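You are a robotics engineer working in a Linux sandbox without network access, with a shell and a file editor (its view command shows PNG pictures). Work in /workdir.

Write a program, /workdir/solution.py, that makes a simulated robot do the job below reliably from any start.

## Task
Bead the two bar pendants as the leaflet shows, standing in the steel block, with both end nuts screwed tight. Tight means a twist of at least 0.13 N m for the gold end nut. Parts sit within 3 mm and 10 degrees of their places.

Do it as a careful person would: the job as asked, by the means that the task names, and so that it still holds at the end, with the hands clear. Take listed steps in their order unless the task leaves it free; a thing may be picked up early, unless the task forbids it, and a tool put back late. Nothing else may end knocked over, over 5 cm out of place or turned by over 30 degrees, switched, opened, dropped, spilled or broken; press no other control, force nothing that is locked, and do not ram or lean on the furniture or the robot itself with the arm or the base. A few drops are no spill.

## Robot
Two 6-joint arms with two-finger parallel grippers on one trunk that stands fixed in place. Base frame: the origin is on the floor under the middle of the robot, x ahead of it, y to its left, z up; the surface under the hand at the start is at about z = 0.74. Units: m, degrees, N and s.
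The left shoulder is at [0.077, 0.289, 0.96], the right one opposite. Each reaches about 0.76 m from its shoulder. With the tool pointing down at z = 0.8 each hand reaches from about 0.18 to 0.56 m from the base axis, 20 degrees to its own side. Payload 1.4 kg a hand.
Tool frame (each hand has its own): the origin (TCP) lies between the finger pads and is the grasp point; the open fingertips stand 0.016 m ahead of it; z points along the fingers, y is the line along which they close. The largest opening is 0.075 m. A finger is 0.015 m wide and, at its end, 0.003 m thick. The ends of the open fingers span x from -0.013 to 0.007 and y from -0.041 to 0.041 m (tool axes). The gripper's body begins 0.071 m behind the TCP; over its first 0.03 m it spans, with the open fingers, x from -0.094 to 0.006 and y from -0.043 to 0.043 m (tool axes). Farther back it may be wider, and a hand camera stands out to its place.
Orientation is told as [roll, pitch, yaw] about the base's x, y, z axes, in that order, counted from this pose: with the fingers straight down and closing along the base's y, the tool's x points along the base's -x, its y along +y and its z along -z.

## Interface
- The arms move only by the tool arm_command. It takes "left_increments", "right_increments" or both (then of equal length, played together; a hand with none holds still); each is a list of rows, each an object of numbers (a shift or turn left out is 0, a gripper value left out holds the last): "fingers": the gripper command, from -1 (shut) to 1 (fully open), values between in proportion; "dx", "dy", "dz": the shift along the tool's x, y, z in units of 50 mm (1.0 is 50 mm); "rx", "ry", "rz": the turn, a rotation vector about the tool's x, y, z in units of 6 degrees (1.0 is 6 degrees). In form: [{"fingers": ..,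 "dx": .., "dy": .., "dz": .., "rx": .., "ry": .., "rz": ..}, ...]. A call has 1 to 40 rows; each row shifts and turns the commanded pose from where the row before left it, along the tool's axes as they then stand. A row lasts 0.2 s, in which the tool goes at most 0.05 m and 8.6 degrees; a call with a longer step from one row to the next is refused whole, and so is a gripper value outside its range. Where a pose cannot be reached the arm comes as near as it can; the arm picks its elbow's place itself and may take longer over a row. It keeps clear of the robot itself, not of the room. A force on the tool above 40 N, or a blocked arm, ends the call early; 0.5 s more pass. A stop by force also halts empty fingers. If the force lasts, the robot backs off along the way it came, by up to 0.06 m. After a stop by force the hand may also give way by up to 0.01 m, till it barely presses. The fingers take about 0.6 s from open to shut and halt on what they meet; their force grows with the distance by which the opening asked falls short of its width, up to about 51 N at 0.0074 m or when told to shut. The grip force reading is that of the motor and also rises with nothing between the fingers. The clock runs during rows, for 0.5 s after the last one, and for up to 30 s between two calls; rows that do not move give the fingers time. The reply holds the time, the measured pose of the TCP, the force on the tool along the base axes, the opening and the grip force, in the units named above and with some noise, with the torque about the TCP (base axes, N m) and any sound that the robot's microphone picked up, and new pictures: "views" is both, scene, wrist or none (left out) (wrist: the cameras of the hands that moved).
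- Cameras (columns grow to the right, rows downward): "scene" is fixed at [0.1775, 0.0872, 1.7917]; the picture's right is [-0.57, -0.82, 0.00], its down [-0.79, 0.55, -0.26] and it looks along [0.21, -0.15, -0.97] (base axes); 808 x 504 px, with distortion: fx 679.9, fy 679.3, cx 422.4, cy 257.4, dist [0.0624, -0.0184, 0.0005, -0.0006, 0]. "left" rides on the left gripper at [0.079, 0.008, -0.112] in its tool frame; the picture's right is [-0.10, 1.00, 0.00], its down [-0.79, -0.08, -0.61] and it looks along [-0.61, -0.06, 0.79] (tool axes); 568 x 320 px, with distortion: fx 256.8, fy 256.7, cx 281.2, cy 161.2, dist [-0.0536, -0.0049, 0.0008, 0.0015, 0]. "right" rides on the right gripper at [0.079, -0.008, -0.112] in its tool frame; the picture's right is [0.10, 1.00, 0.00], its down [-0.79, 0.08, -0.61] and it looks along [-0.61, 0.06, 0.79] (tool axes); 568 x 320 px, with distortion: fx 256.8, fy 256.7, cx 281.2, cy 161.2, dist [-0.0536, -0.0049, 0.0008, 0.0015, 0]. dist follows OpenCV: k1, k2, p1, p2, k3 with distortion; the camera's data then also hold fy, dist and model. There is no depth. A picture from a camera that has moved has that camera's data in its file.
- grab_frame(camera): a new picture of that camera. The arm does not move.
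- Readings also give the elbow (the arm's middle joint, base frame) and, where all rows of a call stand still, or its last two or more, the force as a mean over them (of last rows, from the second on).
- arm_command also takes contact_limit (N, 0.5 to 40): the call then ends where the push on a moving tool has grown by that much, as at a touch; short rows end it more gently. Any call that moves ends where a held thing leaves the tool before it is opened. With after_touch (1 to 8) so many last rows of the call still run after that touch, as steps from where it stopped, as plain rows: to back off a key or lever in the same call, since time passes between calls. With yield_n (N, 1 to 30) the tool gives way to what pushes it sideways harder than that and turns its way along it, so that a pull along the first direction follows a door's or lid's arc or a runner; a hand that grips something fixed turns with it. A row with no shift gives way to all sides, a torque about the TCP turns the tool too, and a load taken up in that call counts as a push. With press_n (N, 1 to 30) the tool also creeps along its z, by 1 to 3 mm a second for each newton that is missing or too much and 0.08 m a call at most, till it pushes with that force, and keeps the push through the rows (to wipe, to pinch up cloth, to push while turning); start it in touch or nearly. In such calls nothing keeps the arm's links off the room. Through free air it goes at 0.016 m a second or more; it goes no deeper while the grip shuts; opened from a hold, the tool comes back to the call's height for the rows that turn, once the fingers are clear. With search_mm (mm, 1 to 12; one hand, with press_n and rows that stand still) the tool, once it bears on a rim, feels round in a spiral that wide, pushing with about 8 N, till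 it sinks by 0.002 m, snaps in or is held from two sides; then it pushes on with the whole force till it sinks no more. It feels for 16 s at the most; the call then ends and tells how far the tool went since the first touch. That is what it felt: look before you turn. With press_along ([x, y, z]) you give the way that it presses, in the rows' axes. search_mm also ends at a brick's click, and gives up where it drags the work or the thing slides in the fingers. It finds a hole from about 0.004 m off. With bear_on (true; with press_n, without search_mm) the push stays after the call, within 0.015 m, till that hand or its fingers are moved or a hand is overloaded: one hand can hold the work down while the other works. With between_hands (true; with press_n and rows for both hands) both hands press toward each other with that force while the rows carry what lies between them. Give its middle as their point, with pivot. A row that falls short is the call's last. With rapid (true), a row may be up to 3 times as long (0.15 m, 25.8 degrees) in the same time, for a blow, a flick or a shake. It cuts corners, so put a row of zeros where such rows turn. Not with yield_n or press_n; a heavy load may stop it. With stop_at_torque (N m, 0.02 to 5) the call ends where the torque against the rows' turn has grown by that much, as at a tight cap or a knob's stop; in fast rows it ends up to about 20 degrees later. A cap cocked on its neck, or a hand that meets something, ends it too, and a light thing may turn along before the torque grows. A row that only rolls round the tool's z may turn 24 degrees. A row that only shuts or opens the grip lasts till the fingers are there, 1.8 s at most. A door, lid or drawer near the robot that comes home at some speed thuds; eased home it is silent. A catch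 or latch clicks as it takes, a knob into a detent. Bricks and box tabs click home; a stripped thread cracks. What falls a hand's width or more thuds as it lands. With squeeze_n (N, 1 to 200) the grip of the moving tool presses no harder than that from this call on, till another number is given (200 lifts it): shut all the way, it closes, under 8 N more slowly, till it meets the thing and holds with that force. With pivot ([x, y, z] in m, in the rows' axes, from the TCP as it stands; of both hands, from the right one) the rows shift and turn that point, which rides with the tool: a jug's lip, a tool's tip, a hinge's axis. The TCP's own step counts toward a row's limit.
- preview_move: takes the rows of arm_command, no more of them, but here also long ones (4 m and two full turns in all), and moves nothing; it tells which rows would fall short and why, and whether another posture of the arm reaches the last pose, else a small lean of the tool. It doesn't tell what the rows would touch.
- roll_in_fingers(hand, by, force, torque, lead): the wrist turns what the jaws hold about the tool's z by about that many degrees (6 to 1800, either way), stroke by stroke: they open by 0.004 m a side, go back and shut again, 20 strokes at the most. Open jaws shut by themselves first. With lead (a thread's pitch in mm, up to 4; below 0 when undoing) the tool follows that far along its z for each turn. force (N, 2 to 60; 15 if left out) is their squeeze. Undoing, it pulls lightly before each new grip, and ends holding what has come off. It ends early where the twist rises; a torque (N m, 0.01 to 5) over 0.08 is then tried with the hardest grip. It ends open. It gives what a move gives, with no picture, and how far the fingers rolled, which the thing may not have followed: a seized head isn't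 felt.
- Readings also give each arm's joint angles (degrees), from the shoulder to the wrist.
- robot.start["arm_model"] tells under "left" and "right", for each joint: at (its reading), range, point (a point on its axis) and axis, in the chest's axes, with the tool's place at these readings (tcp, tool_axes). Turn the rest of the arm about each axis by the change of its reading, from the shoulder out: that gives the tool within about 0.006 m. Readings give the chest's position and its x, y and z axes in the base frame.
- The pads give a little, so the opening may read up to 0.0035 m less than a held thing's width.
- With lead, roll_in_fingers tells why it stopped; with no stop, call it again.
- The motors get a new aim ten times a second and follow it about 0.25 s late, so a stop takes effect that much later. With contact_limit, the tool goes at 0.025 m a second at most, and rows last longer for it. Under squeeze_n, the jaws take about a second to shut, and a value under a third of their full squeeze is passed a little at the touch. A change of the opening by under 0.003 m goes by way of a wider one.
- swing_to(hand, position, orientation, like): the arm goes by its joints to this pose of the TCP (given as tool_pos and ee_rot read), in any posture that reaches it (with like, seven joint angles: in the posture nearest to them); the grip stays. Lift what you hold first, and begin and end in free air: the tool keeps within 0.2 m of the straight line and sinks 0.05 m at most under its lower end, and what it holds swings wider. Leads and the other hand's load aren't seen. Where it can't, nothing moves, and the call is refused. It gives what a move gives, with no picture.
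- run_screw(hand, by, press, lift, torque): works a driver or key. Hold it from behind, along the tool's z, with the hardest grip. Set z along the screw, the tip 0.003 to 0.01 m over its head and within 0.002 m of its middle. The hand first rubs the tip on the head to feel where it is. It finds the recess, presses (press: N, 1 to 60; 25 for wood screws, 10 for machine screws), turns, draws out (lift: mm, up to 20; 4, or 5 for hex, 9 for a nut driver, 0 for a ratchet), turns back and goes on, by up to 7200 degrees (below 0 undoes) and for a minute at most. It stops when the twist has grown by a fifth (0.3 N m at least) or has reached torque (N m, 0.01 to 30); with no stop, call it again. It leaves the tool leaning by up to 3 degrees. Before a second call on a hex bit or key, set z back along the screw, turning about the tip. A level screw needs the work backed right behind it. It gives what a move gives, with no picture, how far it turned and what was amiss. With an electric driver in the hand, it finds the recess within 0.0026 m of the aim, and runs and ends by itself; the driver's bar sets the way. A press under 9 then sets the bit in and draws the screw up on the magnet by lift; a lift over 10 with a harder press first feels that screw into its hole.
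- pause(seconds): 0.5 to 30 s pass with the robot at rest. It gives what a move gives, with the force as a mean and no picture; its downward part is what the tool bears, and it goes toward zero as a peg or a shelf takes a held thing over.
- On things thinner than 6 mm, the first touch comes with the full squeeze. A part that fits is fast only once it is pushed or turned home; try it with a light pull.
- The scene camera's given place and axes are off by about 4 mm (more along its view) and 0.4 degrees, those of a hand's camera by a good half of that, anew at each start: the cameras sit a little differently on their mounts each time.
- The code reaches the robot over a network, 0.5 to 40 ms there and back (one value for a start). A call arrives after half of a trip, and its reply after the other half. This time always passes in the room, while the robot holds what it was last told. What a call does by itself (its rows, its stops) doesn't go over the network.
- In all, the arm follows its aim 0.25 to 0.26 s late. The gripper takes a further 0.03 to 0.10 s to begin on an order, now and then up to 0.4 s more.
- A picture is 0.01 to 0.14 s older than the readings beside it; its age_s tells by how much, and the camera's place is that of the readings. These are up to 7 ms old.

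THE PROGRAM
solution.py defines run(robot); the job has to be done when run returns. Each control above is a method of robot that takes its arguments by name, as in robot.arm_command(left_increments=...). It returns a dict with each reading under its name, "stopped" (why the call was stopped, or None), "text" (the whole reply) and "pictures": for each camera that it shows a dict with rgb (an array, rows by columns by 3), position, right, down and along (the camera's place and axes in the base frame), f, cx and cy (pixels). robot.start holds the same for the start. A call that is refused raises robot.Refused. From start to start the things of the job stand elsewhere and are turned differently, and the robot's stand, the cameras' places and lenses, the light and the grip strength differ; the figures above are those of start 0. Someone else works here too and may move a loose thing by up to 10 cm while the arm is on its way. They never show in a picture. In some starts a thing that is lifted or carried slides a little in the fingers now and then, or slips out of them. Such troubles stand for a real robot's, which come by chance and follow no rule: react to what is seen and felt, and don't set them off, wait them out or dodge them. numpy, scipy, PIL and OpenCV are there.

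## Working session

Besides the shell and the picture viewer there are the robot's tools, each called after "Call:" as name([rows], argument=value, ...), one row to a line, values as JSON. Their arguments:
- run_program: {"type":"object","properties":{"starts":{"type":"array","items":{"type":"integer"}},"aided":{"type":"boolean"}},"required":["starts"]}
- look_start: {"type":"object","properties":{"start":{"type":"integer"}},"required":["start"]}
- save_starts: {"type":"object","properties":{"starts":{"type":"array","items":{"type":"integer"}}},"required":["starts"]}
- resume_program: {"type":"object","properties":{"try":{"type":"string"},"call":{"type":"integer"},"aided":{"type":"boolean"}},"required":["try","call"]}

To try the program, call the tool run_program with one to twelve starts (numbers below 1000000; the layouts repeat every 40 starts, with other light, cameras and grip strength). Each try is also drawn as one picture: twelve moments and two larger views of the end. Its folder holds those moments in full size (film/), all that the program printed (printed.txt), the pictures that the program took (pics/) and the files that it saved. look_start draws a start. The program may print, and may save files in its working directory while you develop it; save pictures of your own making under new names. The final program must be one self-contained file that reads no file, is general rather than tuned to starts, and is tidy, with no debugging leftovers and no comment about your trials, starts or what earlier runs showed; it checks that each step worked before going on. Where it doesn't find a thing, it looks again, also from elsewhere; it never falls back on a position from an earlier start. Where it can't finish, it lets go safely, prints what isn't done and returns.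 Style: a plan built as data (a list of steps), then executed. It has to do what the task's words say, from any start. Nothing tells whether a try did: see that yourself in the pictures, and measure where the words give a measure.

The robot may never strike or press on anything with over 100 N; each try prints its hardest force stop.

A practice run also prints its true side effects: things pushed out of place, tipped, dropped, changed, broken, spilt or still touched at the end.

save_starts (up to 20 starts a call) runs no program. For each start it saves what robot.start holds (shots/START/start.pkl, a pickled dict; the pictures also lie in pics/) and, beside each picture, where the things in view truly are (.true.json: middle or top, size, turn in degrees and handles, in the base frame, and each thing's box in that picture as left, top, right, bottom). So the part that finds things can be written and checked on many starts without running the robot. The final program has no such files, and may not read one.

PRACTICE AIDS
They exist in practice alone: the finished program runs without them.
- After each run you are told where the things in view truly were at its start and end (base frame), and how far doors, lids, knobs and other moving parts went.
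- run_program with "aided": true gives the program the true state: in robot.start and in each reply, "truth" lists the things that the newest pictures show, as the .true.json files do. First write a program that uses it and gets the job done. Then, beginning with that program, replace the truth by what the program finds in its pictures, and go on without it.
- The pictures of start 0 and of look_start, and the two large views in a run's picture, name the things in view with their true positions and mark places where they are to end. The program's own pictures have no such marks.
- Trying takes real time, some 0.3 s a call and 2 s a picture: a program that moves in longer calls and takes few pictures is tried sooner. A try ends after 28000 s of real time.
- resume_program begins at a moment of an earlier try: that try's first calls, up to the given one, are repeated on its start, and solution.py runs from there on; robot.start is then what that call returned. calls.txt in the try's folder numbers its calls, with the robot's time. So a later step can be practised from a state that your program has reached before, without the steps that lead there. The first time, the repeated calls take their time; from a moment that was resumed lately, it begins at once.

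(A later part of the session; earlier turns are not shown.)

```bash
cd /workdir && cat src/60_job.py
```

```text
# ---------------------------------------------------------------- the skills

TAB_TILT = np.radians(10)
TAB_PUSHES = np.repeat([[2.5, 0, -0.5], [0.3, 3, -0.5], [2, 0.3, -1], [0.3, 2, -1], [0.3, 0.3, -1.5]], 3, 0)
TIP_SEARCH = np.array([[0, 0], [-1.2, 0], [1.5, 0], [0, 0], [-2.7, 0], [0, 1.3], [0, -1.3], [2.5, 0]]) / 1000
WRIST_STIFFNESS = 0.15      # N m for each degree that the wrist lags
SEATED_TWIST, TIGHT_TWIST, LEAST_TWIST = 0.06, 0.2, 0.155


class Job(Bench):
    """Taking the parts and putting them together."""

    def __init__(self, robot):
        super().__init__(robot)
        self.upright = None

    def pick(self, part, grip):
        """Set the fingertips down on either side of a part and shut them; False if it lies otherwise."""
        arm, R, point, opening = grip
        floor = float(self.fixtures.ground(part.centre))
        height = R[2] @ (point - fingertip(R))

        def level():
            return flat(part.centre) + (floor + height) * UP

        self.use(arm).travel(pose_for(point, level() + 0.025 * UP, R), opening=opening, look=True)
        if not self.as_expected(part):
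            return False
        for _ in range(4):
            arm.go(*(pose_for(point, level() + z * UP, R) for z in (0.016, 0.004)), step=0.004)
            arm.line_up(point, level(), 0.0012)
            depth = level()[2] - arm.lower(point, level()[2] - 0.005)
            if depth > 0.0025:
                depth = level()[2] - arm.lower(point, level()[2] - 0.011)
            log("touch", round(depth * 1e3, 1))
            if not -0.004 < depth < 0.008:
                raise Trouble("the fingertips did not meet the surface")
            arm.relax(look=True)
            self.calibration.touched(arm, fingertip(R), floor)
            self.sight(self.look(), part, 0.005, by_colour=False)
            off = (level() - arm.place(point)) @ rot_z(np.radians(yaw_and_lean(R)[0]))
            log("off", off * 1e3)
            if abs(off[0]) < 0.0025 and abs(off[1]) < 0.0035:
                break
        arm.fingers(0, squeeze_n=part.kind.squeeze)
        log("shut", round(arm.opening * 1e3, 1))
        self.check_hold()
        p, R = arm.pose
        middle = ((part.centre - p) @ R) * [1, 0, 1]
        middle += R[2] * (part.centre[2] - floor - R[2] @ (middle - fingertip(R)))
        self.hold, self.up_at_grip = Hold(arm, part, middle, held_axis(part, R)), R[2]
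        self.parts.remove(part)
        arm.go((p + 0.004 * UP, R), (p + 0.02 * UP, R), step=0.008, look=True)
        self.measure_hold(self.look())
        return True

    def release(self):
        self.check_hold()
        self.hold = None
        self.arm.relax()
        self.arm.fingers(0.025)

    def put_down(self, side):
        """Put the held part on a free place of the board."""
        arm, part, point, axis = self.hold
        placing = self.choices(side, part).put_down(self.hold)
        if placing is None:
            raise Trouble("there is no room to put a part down")
        _, place, R = placing
        log("put down", place * 1e3, np.round(yaw_and_lean(R)), round(angle_between(R @ axis, UP)))
        arm.travel(pose_for(point, place + 0.012 * UP, R), look=True)
        self.measure_hold(self.look())
        arm.lower(point, place[2] - 0.004)
        self.parts.append(part.moved(arm.place(self.hold.point), R @ axis).settled(BOARD_Z))
        self.release()

    def bring(self, name, side):
        """Get a part into a hand that can put it on; returns the tool's axes for that."""
        for _ in range(10):
            if self.hold:
                return self.upright
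            part = self.find(name)
            choices = self.choices(side, part)
            grip = choices.grip(part, self.arm)
            if grip is None:
                raise Trouble(f"there is no way to grip the {name} part")
            self.upright = choices.over_slot(Hold(grip.arm, part, grip.point, held_axis(part, grip.R)), grip.R)
            log("grip", name, part.centre * 1e3, grip.arm.hand, np.round(yaw_and_lean(grip.R)), grip.point * 1e3, self.upright is not None)
            if self.pick(part, grip) and self.upright is None:
                self.put_down(side)
        raise Trouble(f"the {name} part could not be brought into reach")

    def seat(self, name, side):
        """Stand a bar in a slot: a corner of its tab goes in first and slides into the slot's corner."""
        upright = self.bring(name, side)
        arm, way = self.arm, np.array([-1, SIGN[side], 0])
        for twist in np.radians([0, 4, -4, 0, 7, -7]):
            block = self.fixtures.block.R
            R = rot_z(twist) @ upright
            tilt = block @ rot_y(way[0] * TAB_TILT) @ rot_x(-way[1] * TAB_TILT) @ block.T

            def corner():
                return (self.hold.point - (BAR.half + TAB_LENGTH) * self.hold.axis
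                        + upright.T @ block @ (way * TAB_HALF))

            def entry():
                return self.fixtures.slot(side) + block @ (way * [0.0005, 0.003, 0])

            over = pose_for(corner(), entry() + 0.014 * UP, tilt @ R)
            if norm(flat(arm.pose[0] - over[0])) < 0.02:
                arm.go(over, step=0.008, look=True)
            else:
                arm.travel(over, look=True)
            self.measure_hold(self.look())
            slot = self.fixtures.slot(side)
            self.calibration.block_touched()
            if arm.come_down(corner(), entry(), 0.003, 0.0008) < 0:
                arm.lower(corner(), BLOCK_Z - 0.003)
            nook, pushes = slot + block @ (way * [*SLOT_HALF, 0]), (TAB_PUSHES * (way + UP)) @ block.T
            arm.push_about(corner(), nook - 0.002 * UP, pushes)
            log("  slid", (arm.place(corner()) - nook) @ block * 1e3)
            arm.follow([pose_for(corner(), nook - 0.006 * UP, R)], turn=2.5, push=pushes[-1])
            log("  upright", (arm.place(corner()) - nook) @ block * 1e3)
            point, seated = self.hold.point, slot + BAR.half * UP
            if arm.place(corner())[2] < BLOCK_Z - 0.004:
                arm.follow([pose_for(point, seated, R)], step=0.003, push=-1.5 * UP)
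                log("seated", (arm.place(point) - seated) * 1e3)
                if arm.place(point)[2] < seated[2] + 0.0025:
                    break
            arm.go((flat(arm.pose[0]) + over[0][2] * UP, arm.pose[1]), step=0.005)
        else:
            raise Trouble("the bar did not go into its slot")
        self.release()
        arm.go(pose_for(point, seated + 0.03 * UP, R), pose_for(point, seated + 0.075 * UP, R),
               step=0.02, look=True)
        self.confirm(name, side)

    def put_on(self, name, side):
        """Bring a bead or a nut onto a bar's tip; returns the tip's place and the tool's axes."""
        R = self.bring(name, side)
        arm, ahead = self.arm, rot_z(np.radians(yaw_and_lean(R)[0]))

        def end():
            return self.hold.point - self.hold.part.kind.half * self.hold.axis

        def over():
            return pose_for(end(), self.fixtures.slot(side) + (BAR_HEIGHT + 0.014) * UP, R)

        enough = 0.0037 if name == "nut" else 0.0048
        arm.travel(over(), look=True)
        for offset in TIP_SEARCH:
            view = self.look()
            self.measure_hold(view)
            tip = self.rod_tip(view, side)
            if tip is None:
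                tip = self.fixtures.slot(side) + BAR_HEIGHT * UP
            log("  over", (arm.place(end()) - tip) @ ahead * 1e3)
            self.calibration.block_touched()
            depth = arm.come_down(end(), tip + ahead[:, :2] @ offset, 0.006)
            if 0.0013 < depth < enough:
                depth = tip[2] - arm.lower(end(), tip[2] - 0.0085)
                log("    again", (arm.place(end()) - tip) @ ahead * 1e3, np.degrees(arm.lag))
            if depth > enough and norm(flat(arm.place(end()) - tip)) < 0.0045:
                return tip, R
            arm.go((arm.pose[0] + (depth + 0.004) * UP, arm.pose[1]), over(), step=0.005, look=True)
        raise Trouble(f"the {name} part did not go on")

    def string(self, name, side):
        """Thread a bead onto a bar and lower it toward the one before."""
        tip, R = self.put_on(name, side)
        arm, _, point, _ = self.hold
        low = flat(tip) + max(self.height_on_bar(name, side) + 0.004, tip[2] - 0.025) * UP
        arm.follow([pose_for(point, low, R)], step=0.005)
        log("lowered", (arm.place(point) - low) * 1e3)
        self.release()
        arm.go(pose_for(point, tip + 0.012 * UP, R), step=0.012, look=True)
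        self.confirm(name, side)

    def cap(self, name, side):
        """Set a nut on a bar's tip."""
        tip, R = self.put_on(name, side)
        arm, _, point, _ = self.hold
        arm.follow([pose_for(point, tip + 0.003 * UP, R)], push=-UP)
        log("capped", (arm.place(point) - tip) * 1e3)
        self.release()
        arm.go(pose_for(point, tip + 0.022 * UP, R), step=0.012, look=True)
        self.confirm(name, side)

    def stroke_for(self, side):
        """An arm, and the poses of its widest clockwise stroke about a nut."""
        nut = self.fixtures.slot(side) + (BAR_HEIGHT + 0.001) * UP
        arms = sorted(self.arms.values(), key=lambda arm: arm is not self.arm)
        for span, lean, arm in product(range(90, 10, -10), (15, 21, 27), arms):
            turns = [attitude(arm.bearing(nut) + turn, lean) for turn in np.linspace(span, -span, span // 4 + 2)]
            poses = [pose_for(pad_point(R, 0.0065, 0), nut, R) for R in turns]
            if all(arm.reaches(pose) and self.calibration.joints_for(arm.hand, pose)[2] > arm.STRETCHED
                   for pose in poses):
                return arm, poses
        raise Trouble("no arm can turn the nut")

    def twist(self, poses, **options):
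        """Turn the held nut through poses; tells the wrist's torque at the end."""
        self.check_hold()
        self.arm.follow(poses, **options)
        log("   turned", np.degrees(self.arm.lag), self.arm.reply[self.arm.hand + "_moment"][2], round(self.arm.opening * 1e3, 1))
        return -np.degrees(self.arm.lag[5]) * WRIST_STIFFNESS

    def pull_tight(self, poses, friction):
        """From a stroke's end, turn on in short steps with a hard grip; tells whether the nut is tight."""
        arm, first, at = self.arm, max(0, len(poses) // 2 - 4), len(poses) - 1
        best = 0
        for squeeze in (44, 50, 200):
            arm.go(*poses[first:at][::-1], turn=8.4)
            arm.fingers(0, squeeze_n=squeeze)
            log("squeeze", squeeze, arm.reply[arm.hand + "_grip_force"], round(friction, 3))
            for at in range(first + 1, min(first + 9, len(poses))):
                best = max(best, self.twist(poses[at:at + 1], turn=4.2) - friction)
                if best > TIGHT_TWIST:
                    break
            arm.relax()
            arm.fingers(0.024)
            if not SEATED_TWIST < best < TIGHT_TWIST:
                break
        log("pulled", round(best, 3))
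        if best < LEAST_TWIST:
            arm.go(*poses[at:], turn=8.4)
        return best > LEAST_TWIST

    def tighten(self, name, side):
        """Screw a nut down, stroke by stroke, and pull it tight."""
        arm, poses = self.stroke_for(side)
        self.use(arm).travel((poses[0][0] + 0.025 * UP, poses[0][1]), opening=0.025, look=True)
        self.look()
        arm.go(poses[0], step=0.006)
        torques = []
        for stroke in range(450 // len(poses)):
            starting = stroke * len(poses) < 45
            arm.fingers(0, squeeze_n=10 if starting else 26)
            torques.append(self.twist(poses[1:], turn=8.4, push=-1.0 * starting * UP))
            arm.fingers(0.024)
            friction = np.median([0.07, 0.07] + torques[:-1][:10])
            if not starting and torques[-1] > friction + SEATED_TWIST and self.pull_tight(poses, friction):
                arm.go((arm.pose[0] + 0.03 * UP, arm.pose[1]), step=0.01, look=True)
                self.look()
                return
            arm.go(*poses[-2::-1], turn=8.4)
        raise Trouble("the nut did not get tight")

    def free_hand(self, keep=()):
        """Open the working hand and lift it clear, after putting down what it holds, unless that is kept."""
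        arm = self.arm
        if arm is None:
            return
        arm.relax()
        if self.hold and arm.opening < HELD_WIDTHS[0]:
            self.hold = None
        if self.hold and self.hold.part.name not in keep:
            self.put_down(arm.hand)
        if not self.hold:
            arm.fingers(max(arm.opening, 0.025))
        arm.go(*arm.way_up(arm.pose))
```

```bash
cd /workdir && cat src/35_parts.py src/37_survey.py
```

```text
# ---------------------------------------------------------------- beads, nuts and bars

def rings(profile, count=40):
    """Points on a turned shape about z, from (radius, height) pairs in mm."""
    a = np.linspace(0, 2 * np.pi, count, endpoint=False)
    return np.vstack([np.c_[r * np.cos(a), r * np.sin(a), np.full(count, z)] for r, z in profile]) / 1000


def skin(profile):
    """Rows of point, normal, area and zone on a turned shape, from (radius, height, zone) in mm."""
    rows = []
    for (r0, z0, zone), (r1, z1, _) in zip(profile, profile[1:]):
        length = np.hypot(r1 - r0, z1 - z0)
        n = max(1, round(length / 0.7))
        for t in (np.arange(n) + 0.5) / n:
            radius = r0 + t * (r1 - r0)
            count = max(4, int(2 * np.pi * radius))
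            rows.append(np.c_[rings([(radius, z0 + t * (z1 - z0))], count),
                              unit(rings([(z1 - z0, r0 - r1)], count)),
                              np.tile([length * radius / n / count, zone], (count, 1))])
    return np.vstack(rows)


SIDE, FACE, LINER, BORE = range(4)
DOME = [(6.5 * np.cos(a), 1.5 + 6.5 * np.sin(a)) for a in np.linspace(0, 1.5, 8)]
Kind = namedtuple("Kind", "points half width squeeze skin")
BEAD = Kind(rings([(r, s * z) for r, z in ((5.3, 6), (6.4, 5.5), (7.1, 4.4), (7.4, 2)) for s in (-1, 1)]),
            0.006, 0.0137, 25,
            skin([(0, -6, BORE), (2.1, -6, LINER), (3.4, -6, FACE), (5.8, -6, SIDE), (6.7, -5.2, SIDE),
                  (7.2, -3, SIDE), (7.4, 0, SIDE), (7.2, 3, SIDE), (6.7, 5.2, SIDE), (5.8, 6, FACE),
                  (3.4, 6, LINER), (2.1, 6, BORE), (0, 6, BORE)]))
NUT = Kind(rings([(6.5, -8)] + DOME), 0.008, 0.0124, 25,
           skin([(0, -8, BORE), (2.1, -8, FACE), (6.3, -8, SIDE), (6.5, -7.6, SIDE)]
                + [(r, z, SIDE) for r, z in DOME]))
BAR = Kind(rings([(7, -4.5), (7, 4.5)]), 0.0045, 0.013, 30, None)
TIP = Kind(rings([(1.5, -7.5), (1.5, -2.3), (0.9, -1.5)], 16), 0.003, 0.003, 0, None)
TAB_HALF, TAB_LENGTH, BAR_HEIGHT = np.array([0.002, 0.006, 0]), 0.012, 0.064
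BAR_PIECES = [rings([(7, 4.5)]), rings([(1.5, 4.5), (1.5, 16)]),
              np.array(list(product((-2, 2), (-6, 6), (-16.5, -4.5)))) / 1000]
RESTING_TILTS = (0, 90, 129)
HELD_WIDTHS = (0.0095, 0.0165)


class Part:
    """A bead (named by its colour), a nut, or a bar, whose middle is taken to be its collar's."""

    def __init__(self, name, centre, axis=UP):
        self.name, self.centre, self.axis = name, np.array(centre, float), np.array(axis, float)
        self.kind = {"nut": NUT, "bar": BAR, "tip": TIP}.get(name, BEAD)
        self.inspected = False

    def moved(self, centre, axis=None):
        return Part(self.name, centre, self.axis if axis is None else axis)

    def resting(self, floor, tilt=0, azimuth=0):
        """The part at its place, at rest on a floor with its axis tilted toward an azimuth."""
        part = self.moved(self.centre, rot_z(np.radians(azimuth)) @ rot_y(np.radians(tilt)) @ UP)
        return part.moved(flat(self.centre) + (floor + part.depth) * UP)

    def settled(self, floor):
        """The part as it comes to rest when it is let go on a floor."""
        tilt = min(self.tilt, 180 - self.tilt) if self.kind is BEAD else self.tilt
        tilt = min(RESTING_TILTS, key=lambda resting: abs(resting - tilt))
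        return self.resting(floor, tilt, np.degrees(np.arctan2(self.axis[1], self.axis[0])))

    @property
    def tilt(self):
        return angle_between(self.axis, UP)

    @property
    def points(self):
        return self.centre + self.kind.points @ turn_between(UP, self.axis).T

    @property
    def pieces(self):
        """Convex pieces whose outlines show in a picture."""
        more = BAR_PIECES if self.kind is BAR else []
        return [self.points] + [self.centre + piece @ turn_between(UP, self.axis).T for piece in more]

    @property
    def depth(self):
        """How far its lowest point is below its middle."""
        return self.centre[2] - np.vstack(self.pieces)[:, 2].min()

    def balls(self):
        """Balls (x, y, z, radius) that take up its room."""
        balls = [np.r_[self.centre, 0.008]]
        if self.kind is BAR:
            balls += [np.r_[self.centre + h * self.axis, 0.004] for h in np.arange(0.008, 0.06, 0.005)]
        return balls


def silhouette(view, points, gap=1.5):
    """Evenly spaced points on the outline of a convex shape, and its directions in the picture."""
    uv = view.project(points)
    loop = cv2.convexHull(uv.astype(np.float32), returnPoints=False)[:, 0]
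    loop = np.r_[loop, loop[0]]
    run = np.r_[0, np.cumsum(norm(np.diff(uv[loop], axis=0)))]
    at = np.linspace(0, run[-1], max(12, int(run[-1] / gap)), endpoint=False)
    line = np.array([np.interp(at, run, c) for c in points[loop].T]).T
    uv = view.project(line)
    return line, unit(np.roll(uv, -1, 0) - np.roll(uv, 1, 0))


def circle(centre, axis, radius, count=16):
    return centre + rings([(1000 * radius, 0)], count) @ turn_between(UP, axis).T


def line_support(lines, uv, along):
    """How well the edges at pixel places run along given directions, from -1 to 1."""
    found, (x, y) = sample(lines, uv), np.moveaxis(along, -1, 0)
    return found[..., 0] * (x * x - y * y) + found[..., 1] * 2 * x * y


def likeness(view, part, shifts):
    """How well a picture shows a part's outline and bore, at each of many shifts from its place."""
    line, along = map(np.vstack, zip(*(silhouette(view, piece) for piece in part.pieces)))
    places = line + shifts[:, None]
    seen = view.shows(places)
    support = line_support(view.lines, view.project(places), along)
    score = (support * seen).sum(1) / (0.7 * seen.sum(1) + 0.3 * len(line))
    facing = part.axis @ unit(view.p - part.centre)
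    if part.kind is BEAD and abs(facing) > (0.3 if part.tilt < 15 else 0.6):
        end = part.centre + np.sign(facing) * BEAD.half * part.axis
        bore, liner, face = (sample(view.logs, view.project(circle(end, part.axis, r) + shifts[:, None])).mean(2)
                             for r in (0.0011, 0.0029, 0.0045))
        score += (0.25 * np.tanh((liner - bore) / 0.15).mean(1)
                  + 0.15 * np.tanh((liner - face) / 0.15).mean(1)) * view.shows(end + shifts)
    return score


def level_ways(view, place):
    """Level shifts that move a place by one unit across the line of sight."""
    ray = unit(place - view.p)
    ahead = unit(flat(ray))
    return np.array([ahead / max(-ray[2], 0.25), np.cross(UP, ahead)])


def search(view, part, spans, ways=None):
    """The part, shifted within spans along two ways to where it best fits a picture; and its likeness."""
    ways = level_ways(view, part.centre) if ways is None else ways
    best = np.zeros(2)
    for reach, step in ((spans, 0.0005), ((0.0005, 0.0005), 0.000125)):
        grid = best + np.array(list(product(*(np.arange(-r, r + 1e-6, step) for r in reach))))
        score = likeness(view, part, grid @ ways) - 0.04 * norm(grid / spans) ** 2
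        best = grid[score.argmax()]
    return part.moved(part.centre + best @ ways), score.max()


def shading_misfit(view, part):
    """What is left of a part's picture when each zone is given a colour, shaded by its normals."""
    rows, turn = part.kind.skin, turn_between(UP, part.axis).T
    points, normals = part.centre + rows[:, :3] @ turn, rows[:, 3:6] @ turn
    facing = normals @ unit(view.p - part.centre)
    weight = np.sqrt(np.where((facing > 0.25) & view.shows(points), facing * rows[:, 6], 1e-9))[:, None]
    terms = np.c_[normals, rows[:, 7:] == np.arange(4)] * weight
    seen = sample(view.matt, view.project(points)) * weight
    left = seen - terms @ np.linalg.lstsq(terms, seen, rcond=1e-3)[0]
    return (left ** 2).sum() / (weight ** 2).sum()


def resting_fits(views, part, floor):
    """(score, part) for each way in which a bead or a nut can rest, upright first."""
    ways = [(0, 0)] + list(product(RESTING_TILTS[1:], range(0, 360, 15)))
    fits = []
    for tilt, azimuth in ways:
        found = [search(view, part.resting(floor, tilt, azimuth), (0.004, 0.004)) for view in views]
        scores = [score - 0.4 * np.log(shading_misfit(view, seen) + 0.001)
                  for view, (seen, score) in zip(views, found)]
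        fits.append((np.mean(scores), found[0][0].moved(np.mean([seen.centre for seen, _ in found], 0))))
    return fits
# ---------------------------------------------------------------- finding the loose parts

# Against the grey board: logs of red over green, of blue over green, and of brightness.
COLOURS = {"red": (0.44, -0.05, -0.24), "green": (-0.16, -0.2, -0.32), "blue": (-0.03, 0.29, -0.23),
           "yellow": (0.13, -0.51, -0.09), "white": (0.01, -0.03, 0.3), "black": (0.09, -0.07, -0.45),
           "pink": (0.38, 0.12, 0.03), "purple": (0.16, 0.27, -0.11), "nut": (0.11, -0.25, 0.07)}
SHADOW = np.array([0.12, -0.06, -0.9])
SURVEY_HALF = np.array([0.27, 0.48])
NEAREST_X = 0.15


def worth(view, fixtures, places):
    """How much a picture tells about places: near ones count more, hidden and far ones not at all."""
    seen = view.shows(places, 8)
    for box in (fixtures.block, fixtures.stand):
        seen &= ~box.hides(places, view.p)
    weight = np.minimum(0.2 / norm(places - view.p), 1.2) ** 3
    return weight * seen * (weight > 0.05)


def board_grey(view, fixtures):
    """The board's colour in a picture, or None if too little of it shows."""
    grid = product(np.linspace(-0.1, 0.1, 15), np.linspace(-0.3, 0.3, 41), [BOARD_Z])
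    spots = fixtures.board.point(np.array(list(grid)))
    spots = spots[worth(view, fixtures, spots) > 0]
    return np.median(sample(view.logs, view.project(spots)), 0) if len(spots) > 20 else None


def colour_at(view, centre):
    ray = unit(centre - view.p)
    disc = np.vstack([circle(centre, ray, radius, count)
                      for radius, count in ((0.0015, 6), (0.003, 12), (0.0042, 16), (0.0053, 20))])
    red, green, blue = np.median(sample(view.logs, view.project(disc)), 0) - view.grey
    return np.array([red - green, blue - green, (red + green + blue) / 3])


def colour_misfit(colour, name, shade=0.0):
    usual = np.array(COLOURS[name])
    miss = colour - usual - shade * (SHADOW - usual)
    return ((miss / ([0.04, 0.04, 0.15] + abs(usual) * [0.15, 0.15, 0])) ** 2).sum()


def has_colour(view, part):
    """Whether a part shows in its own colour, as far as the hand's shadow lets one tell."""
    colour = colour_at(view, part.centre)
    misfit = min(colour_misfit(colour, part.name, shade) for shade in np.linspace(0, 0.65, 14))
    log("colour", part.name, colour, round(misfit, 1))
    return misfit < 14


def round_support(view, centres, radius=0.0072):
    """How well a picture shows the outline of a ball at each of many places."""
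    local = (centres - view.p) @ view.R
    across = unit(np.cross(local, [0, 1, 0]))
    middle = view.pixels(local)
    u, v = ((view.pixels(local + radius * way) - middle)[:, None] for way in (across, unit(np.cross(local, across))))
    a = np.linspace(0, 2 * np.pi, 20, endpoint=False)[:, None]
    lines = cv2.GaussianBlur(view.lines * ~view.hidden[..., None], (0, 0), 0.7)
    return line_support(lines, middle[:, None] + np.cos(a) * u + np.sin(a) * v,
                        unit(np.cos(a) * v - np.sin(a) * u)).mean(1)


def round_places(views, fixtures, count=22):
    """The places where the pictures best agree on something round and of a bead's size."""
    x, y = np.meshgrid(*(np.arange(-half, half, 0.0015) for half in SURVEY_HALF), indexing="ij")
    grid = fixtures.board.point(np.dstack([x, y, 0 * x]))
    grid[..., 2] = fixtures.ground(grid) + 0.0065
    total, weights = np.zeros_like(x), np.zeros_like(x)
    for view in views:
        weight, support = worth(view, fixtures, grid), np.zeros_like(x)
        support[weight > 0] = round_support(view, grid[weight > 0])
        total += weight * cv2.dilate(support, np.ones((3, 3)))
        weights += weight
    score = total / (weights + 0.15) * (grid[..., 0] > NEAREST_X) * (fixtures.stand.outside(grid) > 0.004)
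    peaks = (score >= cv2.dilate(score, np.ones((13, 13)))) & (score > 0.08)
    return grid[peaks][np.argsort(-score[peaks])[:count]]


def sighting(views, fixtures, place):
    """The likeness, middle and colour of the bead or nut that best fits all pictures near a place."""
    weights = np.array([worth(view, fixtures, place) for view in views])
    views, weights = [view for view, weight in zip(views, weights) if weight], weights[weights > 0]
    if not views:
        return 0, place, np.zeros(3)
    steps = np.arange(-0.007, 0.0071, 0.001)
    shifts, floor, fits = np.array(list(product(steps, steps, [0]))), float(fixtures.ground(place)), []
    for name in ("bead", "nut"):
        part = Part(name, place).resting(floor)
        maps = [likeness(view, part, shifts).reshape(len(steps), -1) for view in views]
        score = sum(w * (0.3 * m + 0.7 * cv2.dilate(m, np.ones((3, 3)))) for w, m in zip(weights, maps))
        fits.append((score.max() / (weights.sum() + 0.03), part.centre + shifts[score.argmax()]))
    score, centre = max(fits, key=lambda fit: fit[0])
    return score, centre, np.average([colour_at(view, centre) for view in views], 0, weights)


def find_bars(views, fixtures, count):
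    """The bars that the stand most clearly holds."""
    def evidence(bar):
        weights = np.array([worth(view, fixtures, bar.centre + 0.01 * UP) for view in views])
        scores = [search(view, bar, (0.004, 0.004))[1] if weight else 0 for view, weight in zip(views, weights)]
        log("bar", np.array(scores), weights)
        return weights @ scores / (weights.sum() + 0.03)

    bars = [Part("bar", place + BAR.half * UP) for place in fixtures.board.point(STAND_ON_BOARD + BARS_IN_STAND)]
    return sorted(bars, key=evidence, reverse=True)[:count]


def find_parts(views, fixtures, names):
    """Share the names of the parts that should lie about among the places that show one."""
    sightings = []
    for seen in sorted((sighting(views, fixtures, place) for place in round_places(views, fixtures)),
                       key=lambda seen: -seen[0]):
        if all(norm(flat(seen[1] - other[1])) > 0.011 for other in sightings):
            sightings.append(seen)
    gain = np.array([[10 * min(score, 0.7) - 2 - colour_misfit(colour, name) / 4 for name in names]
                     for score, _, colour in sightings]).reshape(-1, len(names)).clip(0)
    log("survey", *(f"{names[j]}:{sightings[i][0]:.2f}/{gain[i, j]:.1f}" for i, j in zip(*linear_sum_assignment(-gain))))
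    return [Part(names[j], sightings[i][1]).resting(float(fixtures.ground(sightings[i][1])))
            for i, j in zip(*linear_sum_assignment(-gain)) if gain[i, j] > 0]
```

```bash
cd /workdir && cat src/20_camera.py src/30_fixtures.py
```

```text
# ---------------------------------------------------------------- pictures

def line_field(logs):
    """The direction of edges, at twice its angle, of about unit length along their crests."""
    image = cv2.GaussianBlur(2 * logs - logs.mean(2, keepdims=True), (0, 0), 0.7)
    gx, gy = (cv2.Sobel(image, cv2.CV_32F, *order) / 8 for order in ((1, 0), (0, 1)))
    xx, yy, xy = (gx * gx).mean(2), (gy * gy).mean(2), (gx * gy).mean(2)
    crest = cv2.dilate(xx + yy, np.ones((3, 3)))
    return np.dstack([yy - xx, -2 * xy]) / (crest + 0.01 ** 2)[..., None]


class View:
    """A picture with its camera's lens and pose."""

    def __init__(self, picture):
        self.rgb = picture["rgb"]
        self.light = ((self.rgb / 140.0) ** 1.3 / 1.3).astype(np.float32)
        self.p = np.array(picture["position"], float)
        u, _, v = np.linalg.svd(np.array([picture["right"], picture["down"], picture["along"]]).T)
        self.R = u @ v
        self.f = np.array([picture["f"], picture.get("fy", picture["f"])])
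        self.c = np.array([picture["cx"], picture["cy"]])
        self.dist = np.array(picture.get("dist", np.zeros(5)), float)
        self.hidden = np.zeros(self.rgb.shape[:2], bool)
        self.logs = np.log(self.rgb.astype(np.float32) + 15)
        self.lines = line_field(self.logs)
        round_patch = cv2.getStructuringElement(cv2.MORPH_ELLIPSE, (5, 5))
        self.matt = np.minimum(self.logs, cv2.morphologyEx(self.logs, cv2.MORPH_OPEN, round_patch) + 0.2)
        self.grey = None

    def at(self, p, R):
        view = copy.copy(self)
        view.p, view.R = p, R
        return view

    def nudged(self, d):
        return self.at(self.p + d[:3], rot(d[3:6]) @ self.R)

    def pixels(self, local):
        z = np.maximum(local[..., 2], 1e-3)
        x, y = np.clip(local[..., 0] / z, -1.7, 1.7), np.clip(local[..., 1] / z, -1.2, 1.2)
        k, r = self.dist, x * x + y * y
        g = 1 + k[0] * r + k[1] * r * r
        return np.stack([x * g + 2 * k[2] * x * y + k[3] * (r + 2 * x * x),
                         y * g + k[2] * (r + 2 * y * y) + 2 * k[3] * x * y], -1) * self.f + self.c

    def project(self, points):
        return self.pixels((points - self.p) @ self.R)

    def depth(self, points):
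        return (points - self.p) @ self.R[:, 2]

    def rays(self, uv):
        uv = np.asarray(uv, float)
        lens = np.array([[self.f[0], 0, self.c[0]], [0, self.f[1], self.c[1]], [0, 0, 1]])
        xy = cv2.undistortPoints(uv.reshape(-1, 1, 2), lens, self.dist).reshape(uv.shape)
        return unit(np.concatenate([xy, np.ones_like(xy[..., :1])], -1)) @ self.R.T

    def on_level(self, uv, z):
        rays = self.rays(uv)
        return self.p + rays * ((z - self.p[2]) / np.minimum(rays[..., 2], -1e-3))[..., None]

    def shows(self, points, margin=4):
        """Whether points lie in the picture and are not behind the hand."""
        uv = self.project(points)
        size = np.array(self.hidden.shape[::-1])
        inside = ((uv > margin) & (uv < size - 1 - margin)).all(-1) & (self.depth(points) > 0.03)
        at = np.clip(uv, 0, size - 1).round().astype(int)
        return inside & ~self.hidden[at[..., 1], at[..., 0]]


def sample(image, uv):
    """Bilinear values of an image at pixel places of any shape."""
    places = uv.reshape(-1, 2).astype(np.float32)
    n = len(places)
    padded = np.vstack([places, np.zeros((1000 - n % 1000, 2), np.float32)])
    values = cv2.remap(image, padded.reshape(-1, 1000, 2), None, cv2.INTER_LINEAR,
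                       borderMode=cv2.BORDER_REPLICATE)
    values = values.reshape(len(padded), -1)
    return values[:n].reshape(*uv.shape[:-1], values.shape[1])


def find_edges(image, uv, along, rise, reach):
    """For each expected edge point: the edge found across it, the normal and a weight.

    rise is 1 where the picture must get brighter along the normal, -1 where darker, else 0.
    """
    normal = along[:, ::-1] * [-1, 1]
    steps = np.arange(-reach - 1.5, reach + 1.6, 0.5)
    line = uv[:, None] + steps[:, None] * normal[:, None]
    profile = sum(sample(image, line + side * along[:, None]) for side in (-1.2, 0, 1.2)) / 3
    slope = profile[:, 4:] + profile[:, 3:-1] - profile[:, 1:-3] - profile[:, :-4]
    steps = steps[2:-2]
    strength = np.sqrt(slope.mean(2) ** 2 + 4 * slope.var(2)) / 3
    middle = strength[:, 1:-1]
    score = ((middle >= strength[:, 2:]) & (middle > strength[:, :-2])) * np.sqrt(middle)
    score = score * np.exp(-(steps[1:-1] / reach) ** 2) * (rise * slope[:, 1:-1].sum(2).T >= 0).T
    best, rows = score.argmax(1) + 1, np.arange(len(uv))
    a, b, c = (strength[rows, best + i] for i in (-1, 0, 1))
    offset = steps[best] + np.clip(0.25 * (a - c) / np.minimum(a - 2 * b + c, -1e-6), -0.5, 0.5)
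    contrast = b / (profile.mean((1, 2)) + 0.1) * (score.max(1) > 0)
    return uv + offset[:, None] * normal, normal, np.clip((contrast - 0.008) / 0.03, 0, 1)


def fit_edges(image, outline, prior, reaches, bias=0.15):
    """Fit a model's parameters, as changes from their expected values, to a picture's edges.

    outline(d) picks the edge points seen at parameters d; it returns a function that gives their
    pixels for any parameters, their directions in the picture, their rise, and the edge that each
    is on. Returns the parameters, the picture's information on them, and which points fit.
    """
    d, held = np.zeros(len(prior)), np.linalg.inv(prior)
    for reach in reaches:
        pixels, along, rise, edge = outline(d)
        if len(edge) < 4:
            return d, np.zeros_like(prior), np.zeros(len(edge), bool)
        uv = pixels(d)
        found, normal, trust = find_edges(image, uv, along, rise, reach)
        slopes = np.stack([((pixels(d + 1e-5 * e) - uv) * normal).sum(1) / 1e-5
                           for e in np.eye(len(d))], 1)
        miss = ((uv - found) * normal).sum(1) - slopes @ d
        for narrowing in (2.5, 3.5, 5, 7):
            scale = max(0.45, reach / narrowing)
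            weight = trust / (1 + ((miss + slopes @ d) / scale) ** 2) ** 2 / 0.4 ** 2
            weight /= 1 + 0.5 * bias ** 2 * np.bincount(edge, weight)[edge]
            information = slopes.T @ (weight[:, None] * slopes)
            d = -np.linalg.solve(information + held, slopes.T @ (weight * miss))
    return d, information, (abs(miss + slopes @ d) < 0.8) & (trust > 0.2)


# ---------------------------------------------------------------- the hand in its own camera

FINGER_OUTER = np.array([[6.6, 3.22, 13], [6.6, 4.49, 6], [6.55, 5.55, 0], [6.56, 6.96, -8],
                         [6.7, 7.67, -12], [6.8, 9.18, -16], [6.8, 14.2, -28],
                         [6.76, 20.06, -42]]) / 1000
FINGER_INNER = np.array([[-49.2, 2.22, -34], [-37, 1.46, -20], [-22.4, 0.45, -4],
                         [-15.24, 0.08, 4], [-9.8, 0.12, 10]]) / 1000
FINGER_END = np.array([[6.17, 1.0, 15.96], [6.17, 1.6, 15.96]]) / 1000
FINGER_SECTIONS = [(16, -6, 2.6), (-12, -30, 7.7), (-50, -68, 23), (-80, -90, 25)]
MAX_OPENING = 0.0755


def nominal_mount(hand):
    """The camera's pose in the tool frame."""
    s = 1 if hand == "left" else -1
    along = unit([-0.6088, -0.0595 * s, 0.7911])
    down = unit(np.cross(along, [-0.0973 * s, 0.9952, 0]))
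    return np.array([0.0796, 0.0078 * s, -0.1122]), np.array([np.cross(down, along), down, along]).T


def hand_hulls(opening):
    """Convex pieces of fingers and gripper body in the tool frame."""
    hulls = [np.array([[x, y, z] for x in (0.007, -0.094) for y in (-0.045, 0.045)
                       for z in (-0.066, -0.105)])]
    for side in (-1, 1):
        rings = [[[x / 1000, side * (opening / 2 + y / 1000), z / 1000]
                  for x in (6.7, far) for y in (0, thick)] for z, far, thick in FINGER_SECTIONS]
        hulls += [np.array(a + b) for a, b in zip(rings, rings[1:])]
    return hulls


def cover(view, hulls, grow):
    """Mask of the pixels that convex pieces cover."""
    mask = np.zeros(view.rgb.shape[:2], np.uint8)
    for hull in hulls:
        corners = cv2.convexHull((view.project(hull) * 8).round().astype(np.int32))
        cv2.fillConvexPoly(mask, corners, 1, shift=3)
    return cv2.dilate(mask, cv2.getStructuringElement(cv2.MORPH_ELLIPSE, (2 * grow + 1,) * 2)) > 0


def fit_mount(view, opening, prior, reaches):
    """Correct a view, posed in the tool frame, by the outline of the empty fingers."""
    points, ahead, edges = [], [], []
    for side in (-1, 1):
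        for line, count in ((FINGER_OUTER, 36), (FINGER_INNER, 24), (FINGER_END, 3)):
            line = (line + [0, opening / 2, 0]) * [1, side, 1]
            run = np.r_[0, np.cumsum(norm(np.diff(line, axis=0)))]
            along = np.array([np.interp(np.linspace(0, run[-1], count), run, c) for c in line.T]).T
            points.append(along)
            ahead.append(along + 1e-4 * unit(np.gradient(along, axis=0)))
            edges.append(np.full(count, len(edges)))
    points, ahead, edges = np.vstack(points), np.vstack(ahead), np.hstack(edges)

    def pixels(d):
        return view.nudged(d).project(points)

    def outline(d):
        return pixels, unit(view.nudged(d).project(ahead) - pixels(d)), 0, edges

    return fit_edges(view.light, outline, prior, reaches)
# ---------------------------------------------------------------- board, block and stand

TABLE_Z, BOARD_Z, STAND_Z, BLOCK_Z = 0.74, 0.75, 0.7642, 0.776
BOARD_HALF = np.array([0.11, 0.31])
STAND_HALF = np.array([0.016, 0.05])
BLOCK_HALF = np.array([0.032, 0.065])
SLOT_HALF = np.array([0.0024, 0.0065])
STAND_ON_BOARD = np.array([0.05, -0.2003, 0])
BLOCK_ON_BOARD = np.array([0.01, 0, 0])
SLOT_Y = {"left": 0.035, "right": -0.035}
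BARS_IN_STAND = np.array([[0, 0.03, STAND_Z], [0, -0.03, STAND_Z]])
PINS = np.array([[x, y, BOARD_Z + 0.004] for x in (-0.055, 0, 0.055)
                 for y in (0.126, 0.174, 0.222, 0.27) if x < 0.05 or y > 0.2])
CORNERS = np.array([[-1, -1], [1, -1], [1, 1], [-1, 1]])
FIRST_BLOCK_EDGE = 40

# Rounded edges show a little off the box: (outward, upward) for near top, far top and foot.
BOARD_TRIM = np.array([[-0.8, -1.9], [0.3, -1.2], [0.2, 1.9]]) / 1000
STAND_TRIM = np.array([[-0.2, 0.0], [-0.15, 0.3], [-0.3, 0.4]]) / 1000
BLOCK_TRIM = np.array([[-0.25, -0.7], [-0.15, 0.0], [0.25, 0.7]]) / 1000


class Box:
    """An upright box; place is (x, y, yaw)."""

    def __init__(self, place, half, foot, top, trim=np.zeros((3, 2))):
        self.place, self.half, self.foot, self.top = np.array(place, float), half, foot, top
        self.R, self.trim = rot_z(place[2]), trim

    def point(self, local):
        return flat(self.place) + np.asarray(local) @ self.R.T

    def local(self, points):
        return (points - flat(self.place)) @ self.R

    def place_of(self, offset):
        """The place of a box that stands in line with this one."""
        return self.point([*offset[:2], self.place[2]])

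    def corners(self, z, trim=(0, 0)):
        return self.point(np.c_[CORNERS * (self.half + trim[0]), np.full(4, z + trim[1])])

    def outside(self, points):
        """Level distance from the footprint; below zero inside it."""
        return box_distance(abs(self.local(points)[..., :2]) - self.half)

    def distance(self, points):
        return box_distance(np.stack([self.outside(points), points[..., 2] - self.top], -1))

    def edges(self, eye):
        """The edges that show from a place, each with the rise of brightness across it."""
        near, far, foot = map(self.corners, (self.top, self.top, self.foot), self.trim)
        if self.foot == self.top:
            return [(far[i - 1], far[i], 1) for i in range(4)]
        facing = [np.cross(far[i] - far[i - 1], UP) @ (eye - far[i]) > 0 for i in range(4)]
        edges = []
        for i in range(4):
            if facing[i]:
                edges += [(near[i - 1], near[i], -1), (foot[i - 1], foot[i], 1)]
            else:
                edges.append((far[i - 1], far[i], int(self.foot == TABLE_Z)))
            if facing[i] != facing[i - 1]:
                edges.append((foot[i - 1], far[i - 1], 0))
        return edges

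    def hides(self, points, eye, margin=0.002):
        start = self.local(points)
        way = self.local(eye) - start + 1e-9
        a = (np.r_[-self.half, self.foot] - margin - start) / way
        b = (np.r_[self.half, self.top] + margin - start) / way
        enter, leave = np.minimum(a, b).max(-1), np.maximum(a, b).min(-1)
        return (enter < leave) & (leave > 0)


class Fixtures:
    """The board with the bars' stand on it, and the block."""

    def __init__(self, board, block=None):
        self.board = Box(board, BOARD_HALF, TABLE_Z, BOARD_Z, BOARD_TRIM)
        self.stand = Box(self.board.place_of(STAND_ON_BOARD), STAND_HALF, BOARD_Z, STAND_Z, STAND_TRIM)
        if block is None:
            block = self.board.place_of(BLOCK_ON_BOARD)
        self.block = Box(block, BLOCK_HALF, BOARD_Z, BLOCK_Z, BLOCK_TRIM)
        self.slots = {side: Box(self.block.place_of([0, y]), SLOT_HALF, BLOCK_Z, BLOCK_Z)
                      for side, y in SLOT_Y.items()}

    def slot(self, side):
        return self.slots[side].point(UP * BLOCK_Z)

    def ground(self, points):
        """Height of the surface on which a part at these places rests."""
        z = np.full(np.shape(points)[:-1], TABLE_Z)
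        for box in (self.board, self.stand, self.block):
            z = np.where(box.outside(points) < 0.0035, box.top, z)
        return z

    def edge_points(self, view, empty_slots=(), gap=4):
        """Points on the edges that a view shows: places, directions, rises, edge numbers."""
        boxes = [self.board, self.stand, self.block] + [self.slots[s] for s in empty_slots]
        t = np.linspace(0, 1, 100)
        rows = [np.zeros((0, 8))]
        for k, box in enumerate(boxes):
            for i, (a, b, rise) in enumerate(box.edges(view.p)):
                line = a + t[:, None] * (b - a)
                steps = norm(np.diff(view.project(line), axis=0)) * (view.depth(line[1:]) > 0.03)
                run = np.r_[0, np.cumsum(steps)]
                if run[-1] < 6:
                    continue
                n = max(1, int((run[-1] - 4) / gap))
                share = np.interp(2 + (np.arange(n) + 0.5) / n * (run[-1] - 4), run, t)
                line = a + share[:, None] * (b - a)
                seen = view.shows(line)
                for other in (self.stand, self.block):
                    if other is not box and k < 3:
                        seen &= ~other.hides(line, view.p)
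                rows.append(np.c_[line, np.tile([*unit(b - a), rise, 20 * k + i], (n, 1))][seen])
        rows = np.vstack(rows)
        points = rows[:, :3]
        along = unit(view.project(points + 1e-4 * rows[:, 3:6]) - view.project(points))
        return points, along, rows[:, 6], rows[:, 7].astype(int)


def edge_field(view, blur=1.5):
    """The picture's gradient, nearly of unit length on any clear edge."""
    grey = cv2.GaussianBlur(np.log(view.rgb.astype(np.float32) + 20).mean(2), (0, 0), blur)
    field = np.dstack([cv2.Sobel(grey, cv2.CV_32F, 1, 0), cv2.Sobel(grey, cv2.CV_32F, 0, 1)]) / 8
    field *= ~view.hidden[..., None]
    field[[0, -1]] = field[:, [0, -1]] = 0
    return field / (norm(field)[..., None] + 0.006)


def edge_support(field, uv, along):
    gradient = sample(field, uv)
    return (gradient ** 2).sum(-1) - 2 * (gradient * along).sum(-1) ** 2


def rough_turn(view, fixtures, span=32):
    """The turn of the camera that best lays the fixtures' edges on the picture's."""
    whole = copy.copy(view)
    whole.hidden = np.zeros_like(view.hidden)
    points, along, _, edge = fixtures.edge_points(whole, gap=6)
    field, steps = edge_field(view), np.arange(-span, span + 1, 2.0) / view.f[0]
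    best, turn = -np.inf, np.zeros(3)
    for roll in np.radians([-4.5, -3, -1.5, 0, 1.5, 3, 4.5]):
        turns = np.array([[a, b, roll] for a in steps for b in steps])
        uv = view.pixels((points - view.p) @ view.R @ Rotation.from_rotvec(turns).as_matrix())
        score = edge_support(field, uv, along) @ (1.0 + (edge >= FIRST_BLOCK_EDGE))
        if score.max() > best:
            best, turn = score.max(), turns[score.argmax()]
    return view.R @ turn


def fit_fixtures(view, fixtures, prior, reaches, empty_slots=(), start=np.zeros(9)):
    """Fit the camera's pose (six numbers) and the block's place (three) to a picture."""
    def outline(d):
        now = Fixtures(fixtures.board.place, fixtures.block.place + start[6:] + d[6:])
        points, along, rise, edge = now.edge_points(view.nudged(start + d), empty_slots)
        on_block = edge >= FIRST_BLOCK_EDGE
        in_block = now.block.local(points[on_block])

        def pixels(e):
            place = fixtures.block.place + start[6:] + e[6:]
            points[on_block] = flat(place) + in_block @ rot_z(place[2]).T
            return view.nudged(start + e).project(points)

        return pixels, along, rise, edge

    d, information, fits = fit_edges(view.light, outline, prior, reaches)
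    return start + d, information, fits


def board_guesses(view, count=3):
    """The likeliest places of the board in a picture: a dark slab, with the orange stand on it."""
    cell, half = 0.004, 96
    x, y = np.meshgrid(np.arange(-0.15, 1.02, cell), np.arange(-0.75, 0.75, cell), indexing="ij")
    plane = np.dstack([x, y, np.full_like(x, BOARD_Z)])
    logs = np.log(sample(view.rgb.astype(np.float32), view.project(plane)) + 20)
    seen = view.shows(plane).astype(np.uint8)

    def slopes(image, seen=None):
        image = cv2.GaussianBlur(image.astype(np.float32), (0, 0), 1.2)
        field = np.dstack([cv2.Sobel(image, cv2.CV_32F, 1, 0), cv2.Sobel(image, cv2.CV_32F, 0, 1)]) / 8
        if seen is not None:
            field *= cv2.erode(seen, np.ones((7, 7)))[..., None] / (norm(field)[..., None] + 0.02)
        return field

    field = np.dstack([slopes(-logs.mean(2), seen), slopes(logs[..., 0] - logs[..., 2], seen)])
    patch = np.dstack([*np.mgrid[-half:half + 1, -half:half + 1] * cell, np.zeros((2 * half + 1,) * 2)])
    yaws, scores = np.radians(np.arange(-24, 24.1, 1.5)), []
    for yaw in yaws:
        fixtures = Fixtures([0, 0, yaw])
        board, stand = (np.clip(0.5 - box.outside(patch) / cell, 0, 1)
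                        for box in (fixtures.board, fixtures.stand))
        scores.append(cv2.matchTemplate(field, np.dstack([slopes(board), slopes(stand)]), cv2.TM_CCORR))
    scores, guesses = np.array(scores), []
    for _ in range(count):
        k, i, j = np.unravel_index(scores.argmax(), scores.shape)
        guesses.append(np.array([x[i + half, 0], y[0, j + half], yaws[k]]))
        scores[:, max(i - 8, 0):i + 9, max(j - 8, 0):j + 9] = -np.inf
    return guesses
```

```bash
cd /workdir && cat dev/build.py dev/plan.py dev/lg.sh dev/sum.py dev/ed.py; ls dev runs | head -120; df -h /workdir | tail -1
```

```text
"""build.py [final] | [experiment.py] [tape upto]"""
import sys,glob
def source(): return '\n\n'.join(open(f).read().rstrip('\n')+'\n' for f in sorted(glob.glob('/workdir/src/*.py')))
if __name__=='__main__':
    a=sys.argv[1:]; s=source()
    if a[:1]!=['final']:
        if a and a[0].endswith('.py'): s+='\n\n'+open(a.pop(0)).read()
        s+='\nMAIN = run\nRESUME = %r\n'%((a[0],int(a[1])) if a else (),)+open('/workdir/dev/tail.py').read()
    compile(s,'solution.py','exec'); open('/workdir/solution.py','w').write(s)
"""ideal-world run of the planner on layouts"""
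exec(open('/workdir/dev/lib.py').read())
import time
LAY=pickle.load(open('/workdir/dev/layouts.pkl','rb'))
def tname(t):
    n=t['name']; return 'bar' if 'bar' in n else 'nut' if 'nut' in n else n.split()[0]
class RB:
    Refused=Exception
    start=pickle.load(open('/workdir/shots/0/start.pkl','rb'))
def world(i,az=None):
    L=LAY[i]; job=Job(RB); b=[t for t in L if 'board' in t['name']][0]
    job.calibration.start_over(np.array([b['centre'][0],b['centre'][1],0.]))
    F=job.fixtures
    job.parts=[Part("bar", place + BAR.half * UP) for place in F.board.point(STAND_ON_BOARD + BARS_IN_STAND)]
    for t in L:
        if 'bead' in t['name'].split() or 'nut' in t['name']:
            c=np.array(t['centre']); tilt=t['tilt'] if 15<t['tilt']<165 else 0
            job.parts.append(Part(tname(t),c).resting(float(F.ground(c)),tilt,t['yaw'] if az is None else az))
    return job
def play(job,only=None):
    out=[]
    for skill,name,side in PLAN:
        if skill is Job.tighten:
            if only is None: a,p=job.stroke_for(side); out.append(f'T{a.hand[0]}{len(p)}/{yaw_and_lean(p[0][1])[1]:.0f}')
            continue
        try: part=job.find(name)
        except Trouble: out.append(name+'?'); job.strung[side].append(name); continue
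        s=name[:2]+(str(round(part.tilt)) if part.tilt>15 else '')+':'
        if only and not only(part): job.parts.remove(part); job.strung[side].append(name); continue
        for k in range(7):
            ch=job.choices(side,part); g=ch.grip(part,job.arm)
            if g is None: s+='NOGRIP'; break
            job.arm=g.arm; h=Hold(g.arm,part,g.point,held_axis(part,g.R))
            y,l=yaw_and_lean(g.R); s+=f'{g.arm.hand[0]}{l:.0f}'+('e' if abs(h.axis[1])>.7 else '')
            if ch.over_slot(h,g.R) is not None: break
            _,place,R=ch.put_down(h); job.parts.remove(part)
            part=part.moved(place,R@h.axis); s+=f'>{yaw_and_lean(R)[1]:.0f}'+(f'({part.tilt:.0f})' if part.tilt>1 else '')+','
            part=part.settled(BOARD_Z); job.parts.append(part)
        else: s+='LOOP'
        job.parts.remove(part); job.strung[side].append(name); out.append(s)
    return out
if __name__=='__main__':
    for i in [int(a) for a in sys.argv[1:]] or range(40):
        t=time.process_time(); o=play(world(i)); print(i,*[x for x in o if not x.endswith(('l21','r21')) or ',' in x],'%.0fs'%(time.process_time()-t))
#!/bin/bash
# lg.sh RUN_startN from to [exclude regex]
awk -v a=$2 -v b=$3 '($1+0>=a && $1+0<=b)' /workdir/runs/$1/log.txt | grep -v -E "${4:-line up|colour|look }" | cut -c1-${5:-150}
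"""sum.py RUN: troubles of each start"""
import sys,glob,re
for d in sorted(glob.glob('/workdir/runs/'+sys.argv[1]+'*'),key=lambda d:int(d.split('start')[-1])):
    L=open(d+'/log.txt').read().split('\n'); n=0; out=[]; nd=0
    for l in L:
        m=re.match(r'(\d+) (\d+) ',l)
        if m:
            n=m.group(1); t=m.group(2)
            if ' short ' in l: out.append(f'{n}:SHORT')
        elif l.startswith('Not done'): nd+=1
        elif l and not l.startswith('Both'): out.append(f'{n}:'+l.replace(' part','').replace('the ','')[:int(sys.argv[2]) if len(sys.argv)>2 else 70])
    o=[]
    for x in out:
        if o and o[-1].split(':',1)[1].rstrip('*')==x.split(':',1)[1]: o[-1]+='*'
        else: o.append(x)
    print(d.split('start')[-1],f't={t}','DONE' if any(l.startswith('Both') for l in L) else f'LEFT {nd}',' | '.join(o))
def sub(f,a,b,n=1):
    f='/workdir/'+f; s=open(f).read(); assert a in s,(f,a); open(f,'w').write(s.replace(a,b) if n==0 else s.replace(a,b,n))
def span(f,a,b,new):
    """replace from the start of a up to (not including) b; b=None: to the end"""
    f='/workdir/'+f; s=open(f).read(); i=s.index(a); j=len(s) if b is None else s.index(b,i+1); open(f,'w').write(s[:i]+new+s[j:])
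dev:
bias.py
build.py
downs.py
ds.py
ed.py
fits.py
holds.py
layouts.pkl
lg.sh
lib.py
nuts.py
plan.py
poses.py
strip.py
sum.py
sv.py
svl.py
tail.py

runs:
002_start1
004_start0
005_start0
005_start2
005_start5
006_start0
007_start2
008_start2
009_start2
010_start2
011_start2
012_start2
013_start2
014_start0
014_start1
014_start2
014_start3
015_start16
015_start18
015_start20
015_start27
015_start31
015_start37
016_start40
016_start41
016_start42
016_start44
016_start46
016_start53
017_start40
018_start40
019_start40
019_start44
020_start41
020_start43
020_start59
021_start41
021_start42
022_start41
023_start42
023_start44
023_start46
023_start53
024_start42
024_start44
024_start46
025_start42
025_start46
025_start62
026_start100
026_start103
026_start105
026_start107
026_start108
026_start111
026_start117
026_start87
026_start91
026_start94
026_start95
026_start96
027_start87
027_start96
028_start121
028_start122
028_start124
028_start125
028_start127
028_start131
028_start133
028_start134
028_start136
028_start140
028_start145
028_start157
029_start121
029_start122
029_start124
029_start125
029_start133
029_start134
029_start136
029_start140
029_start145
029_start167
029_start171
029_start178
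/dev/vda        252G  4.1G   78G   5% /
```

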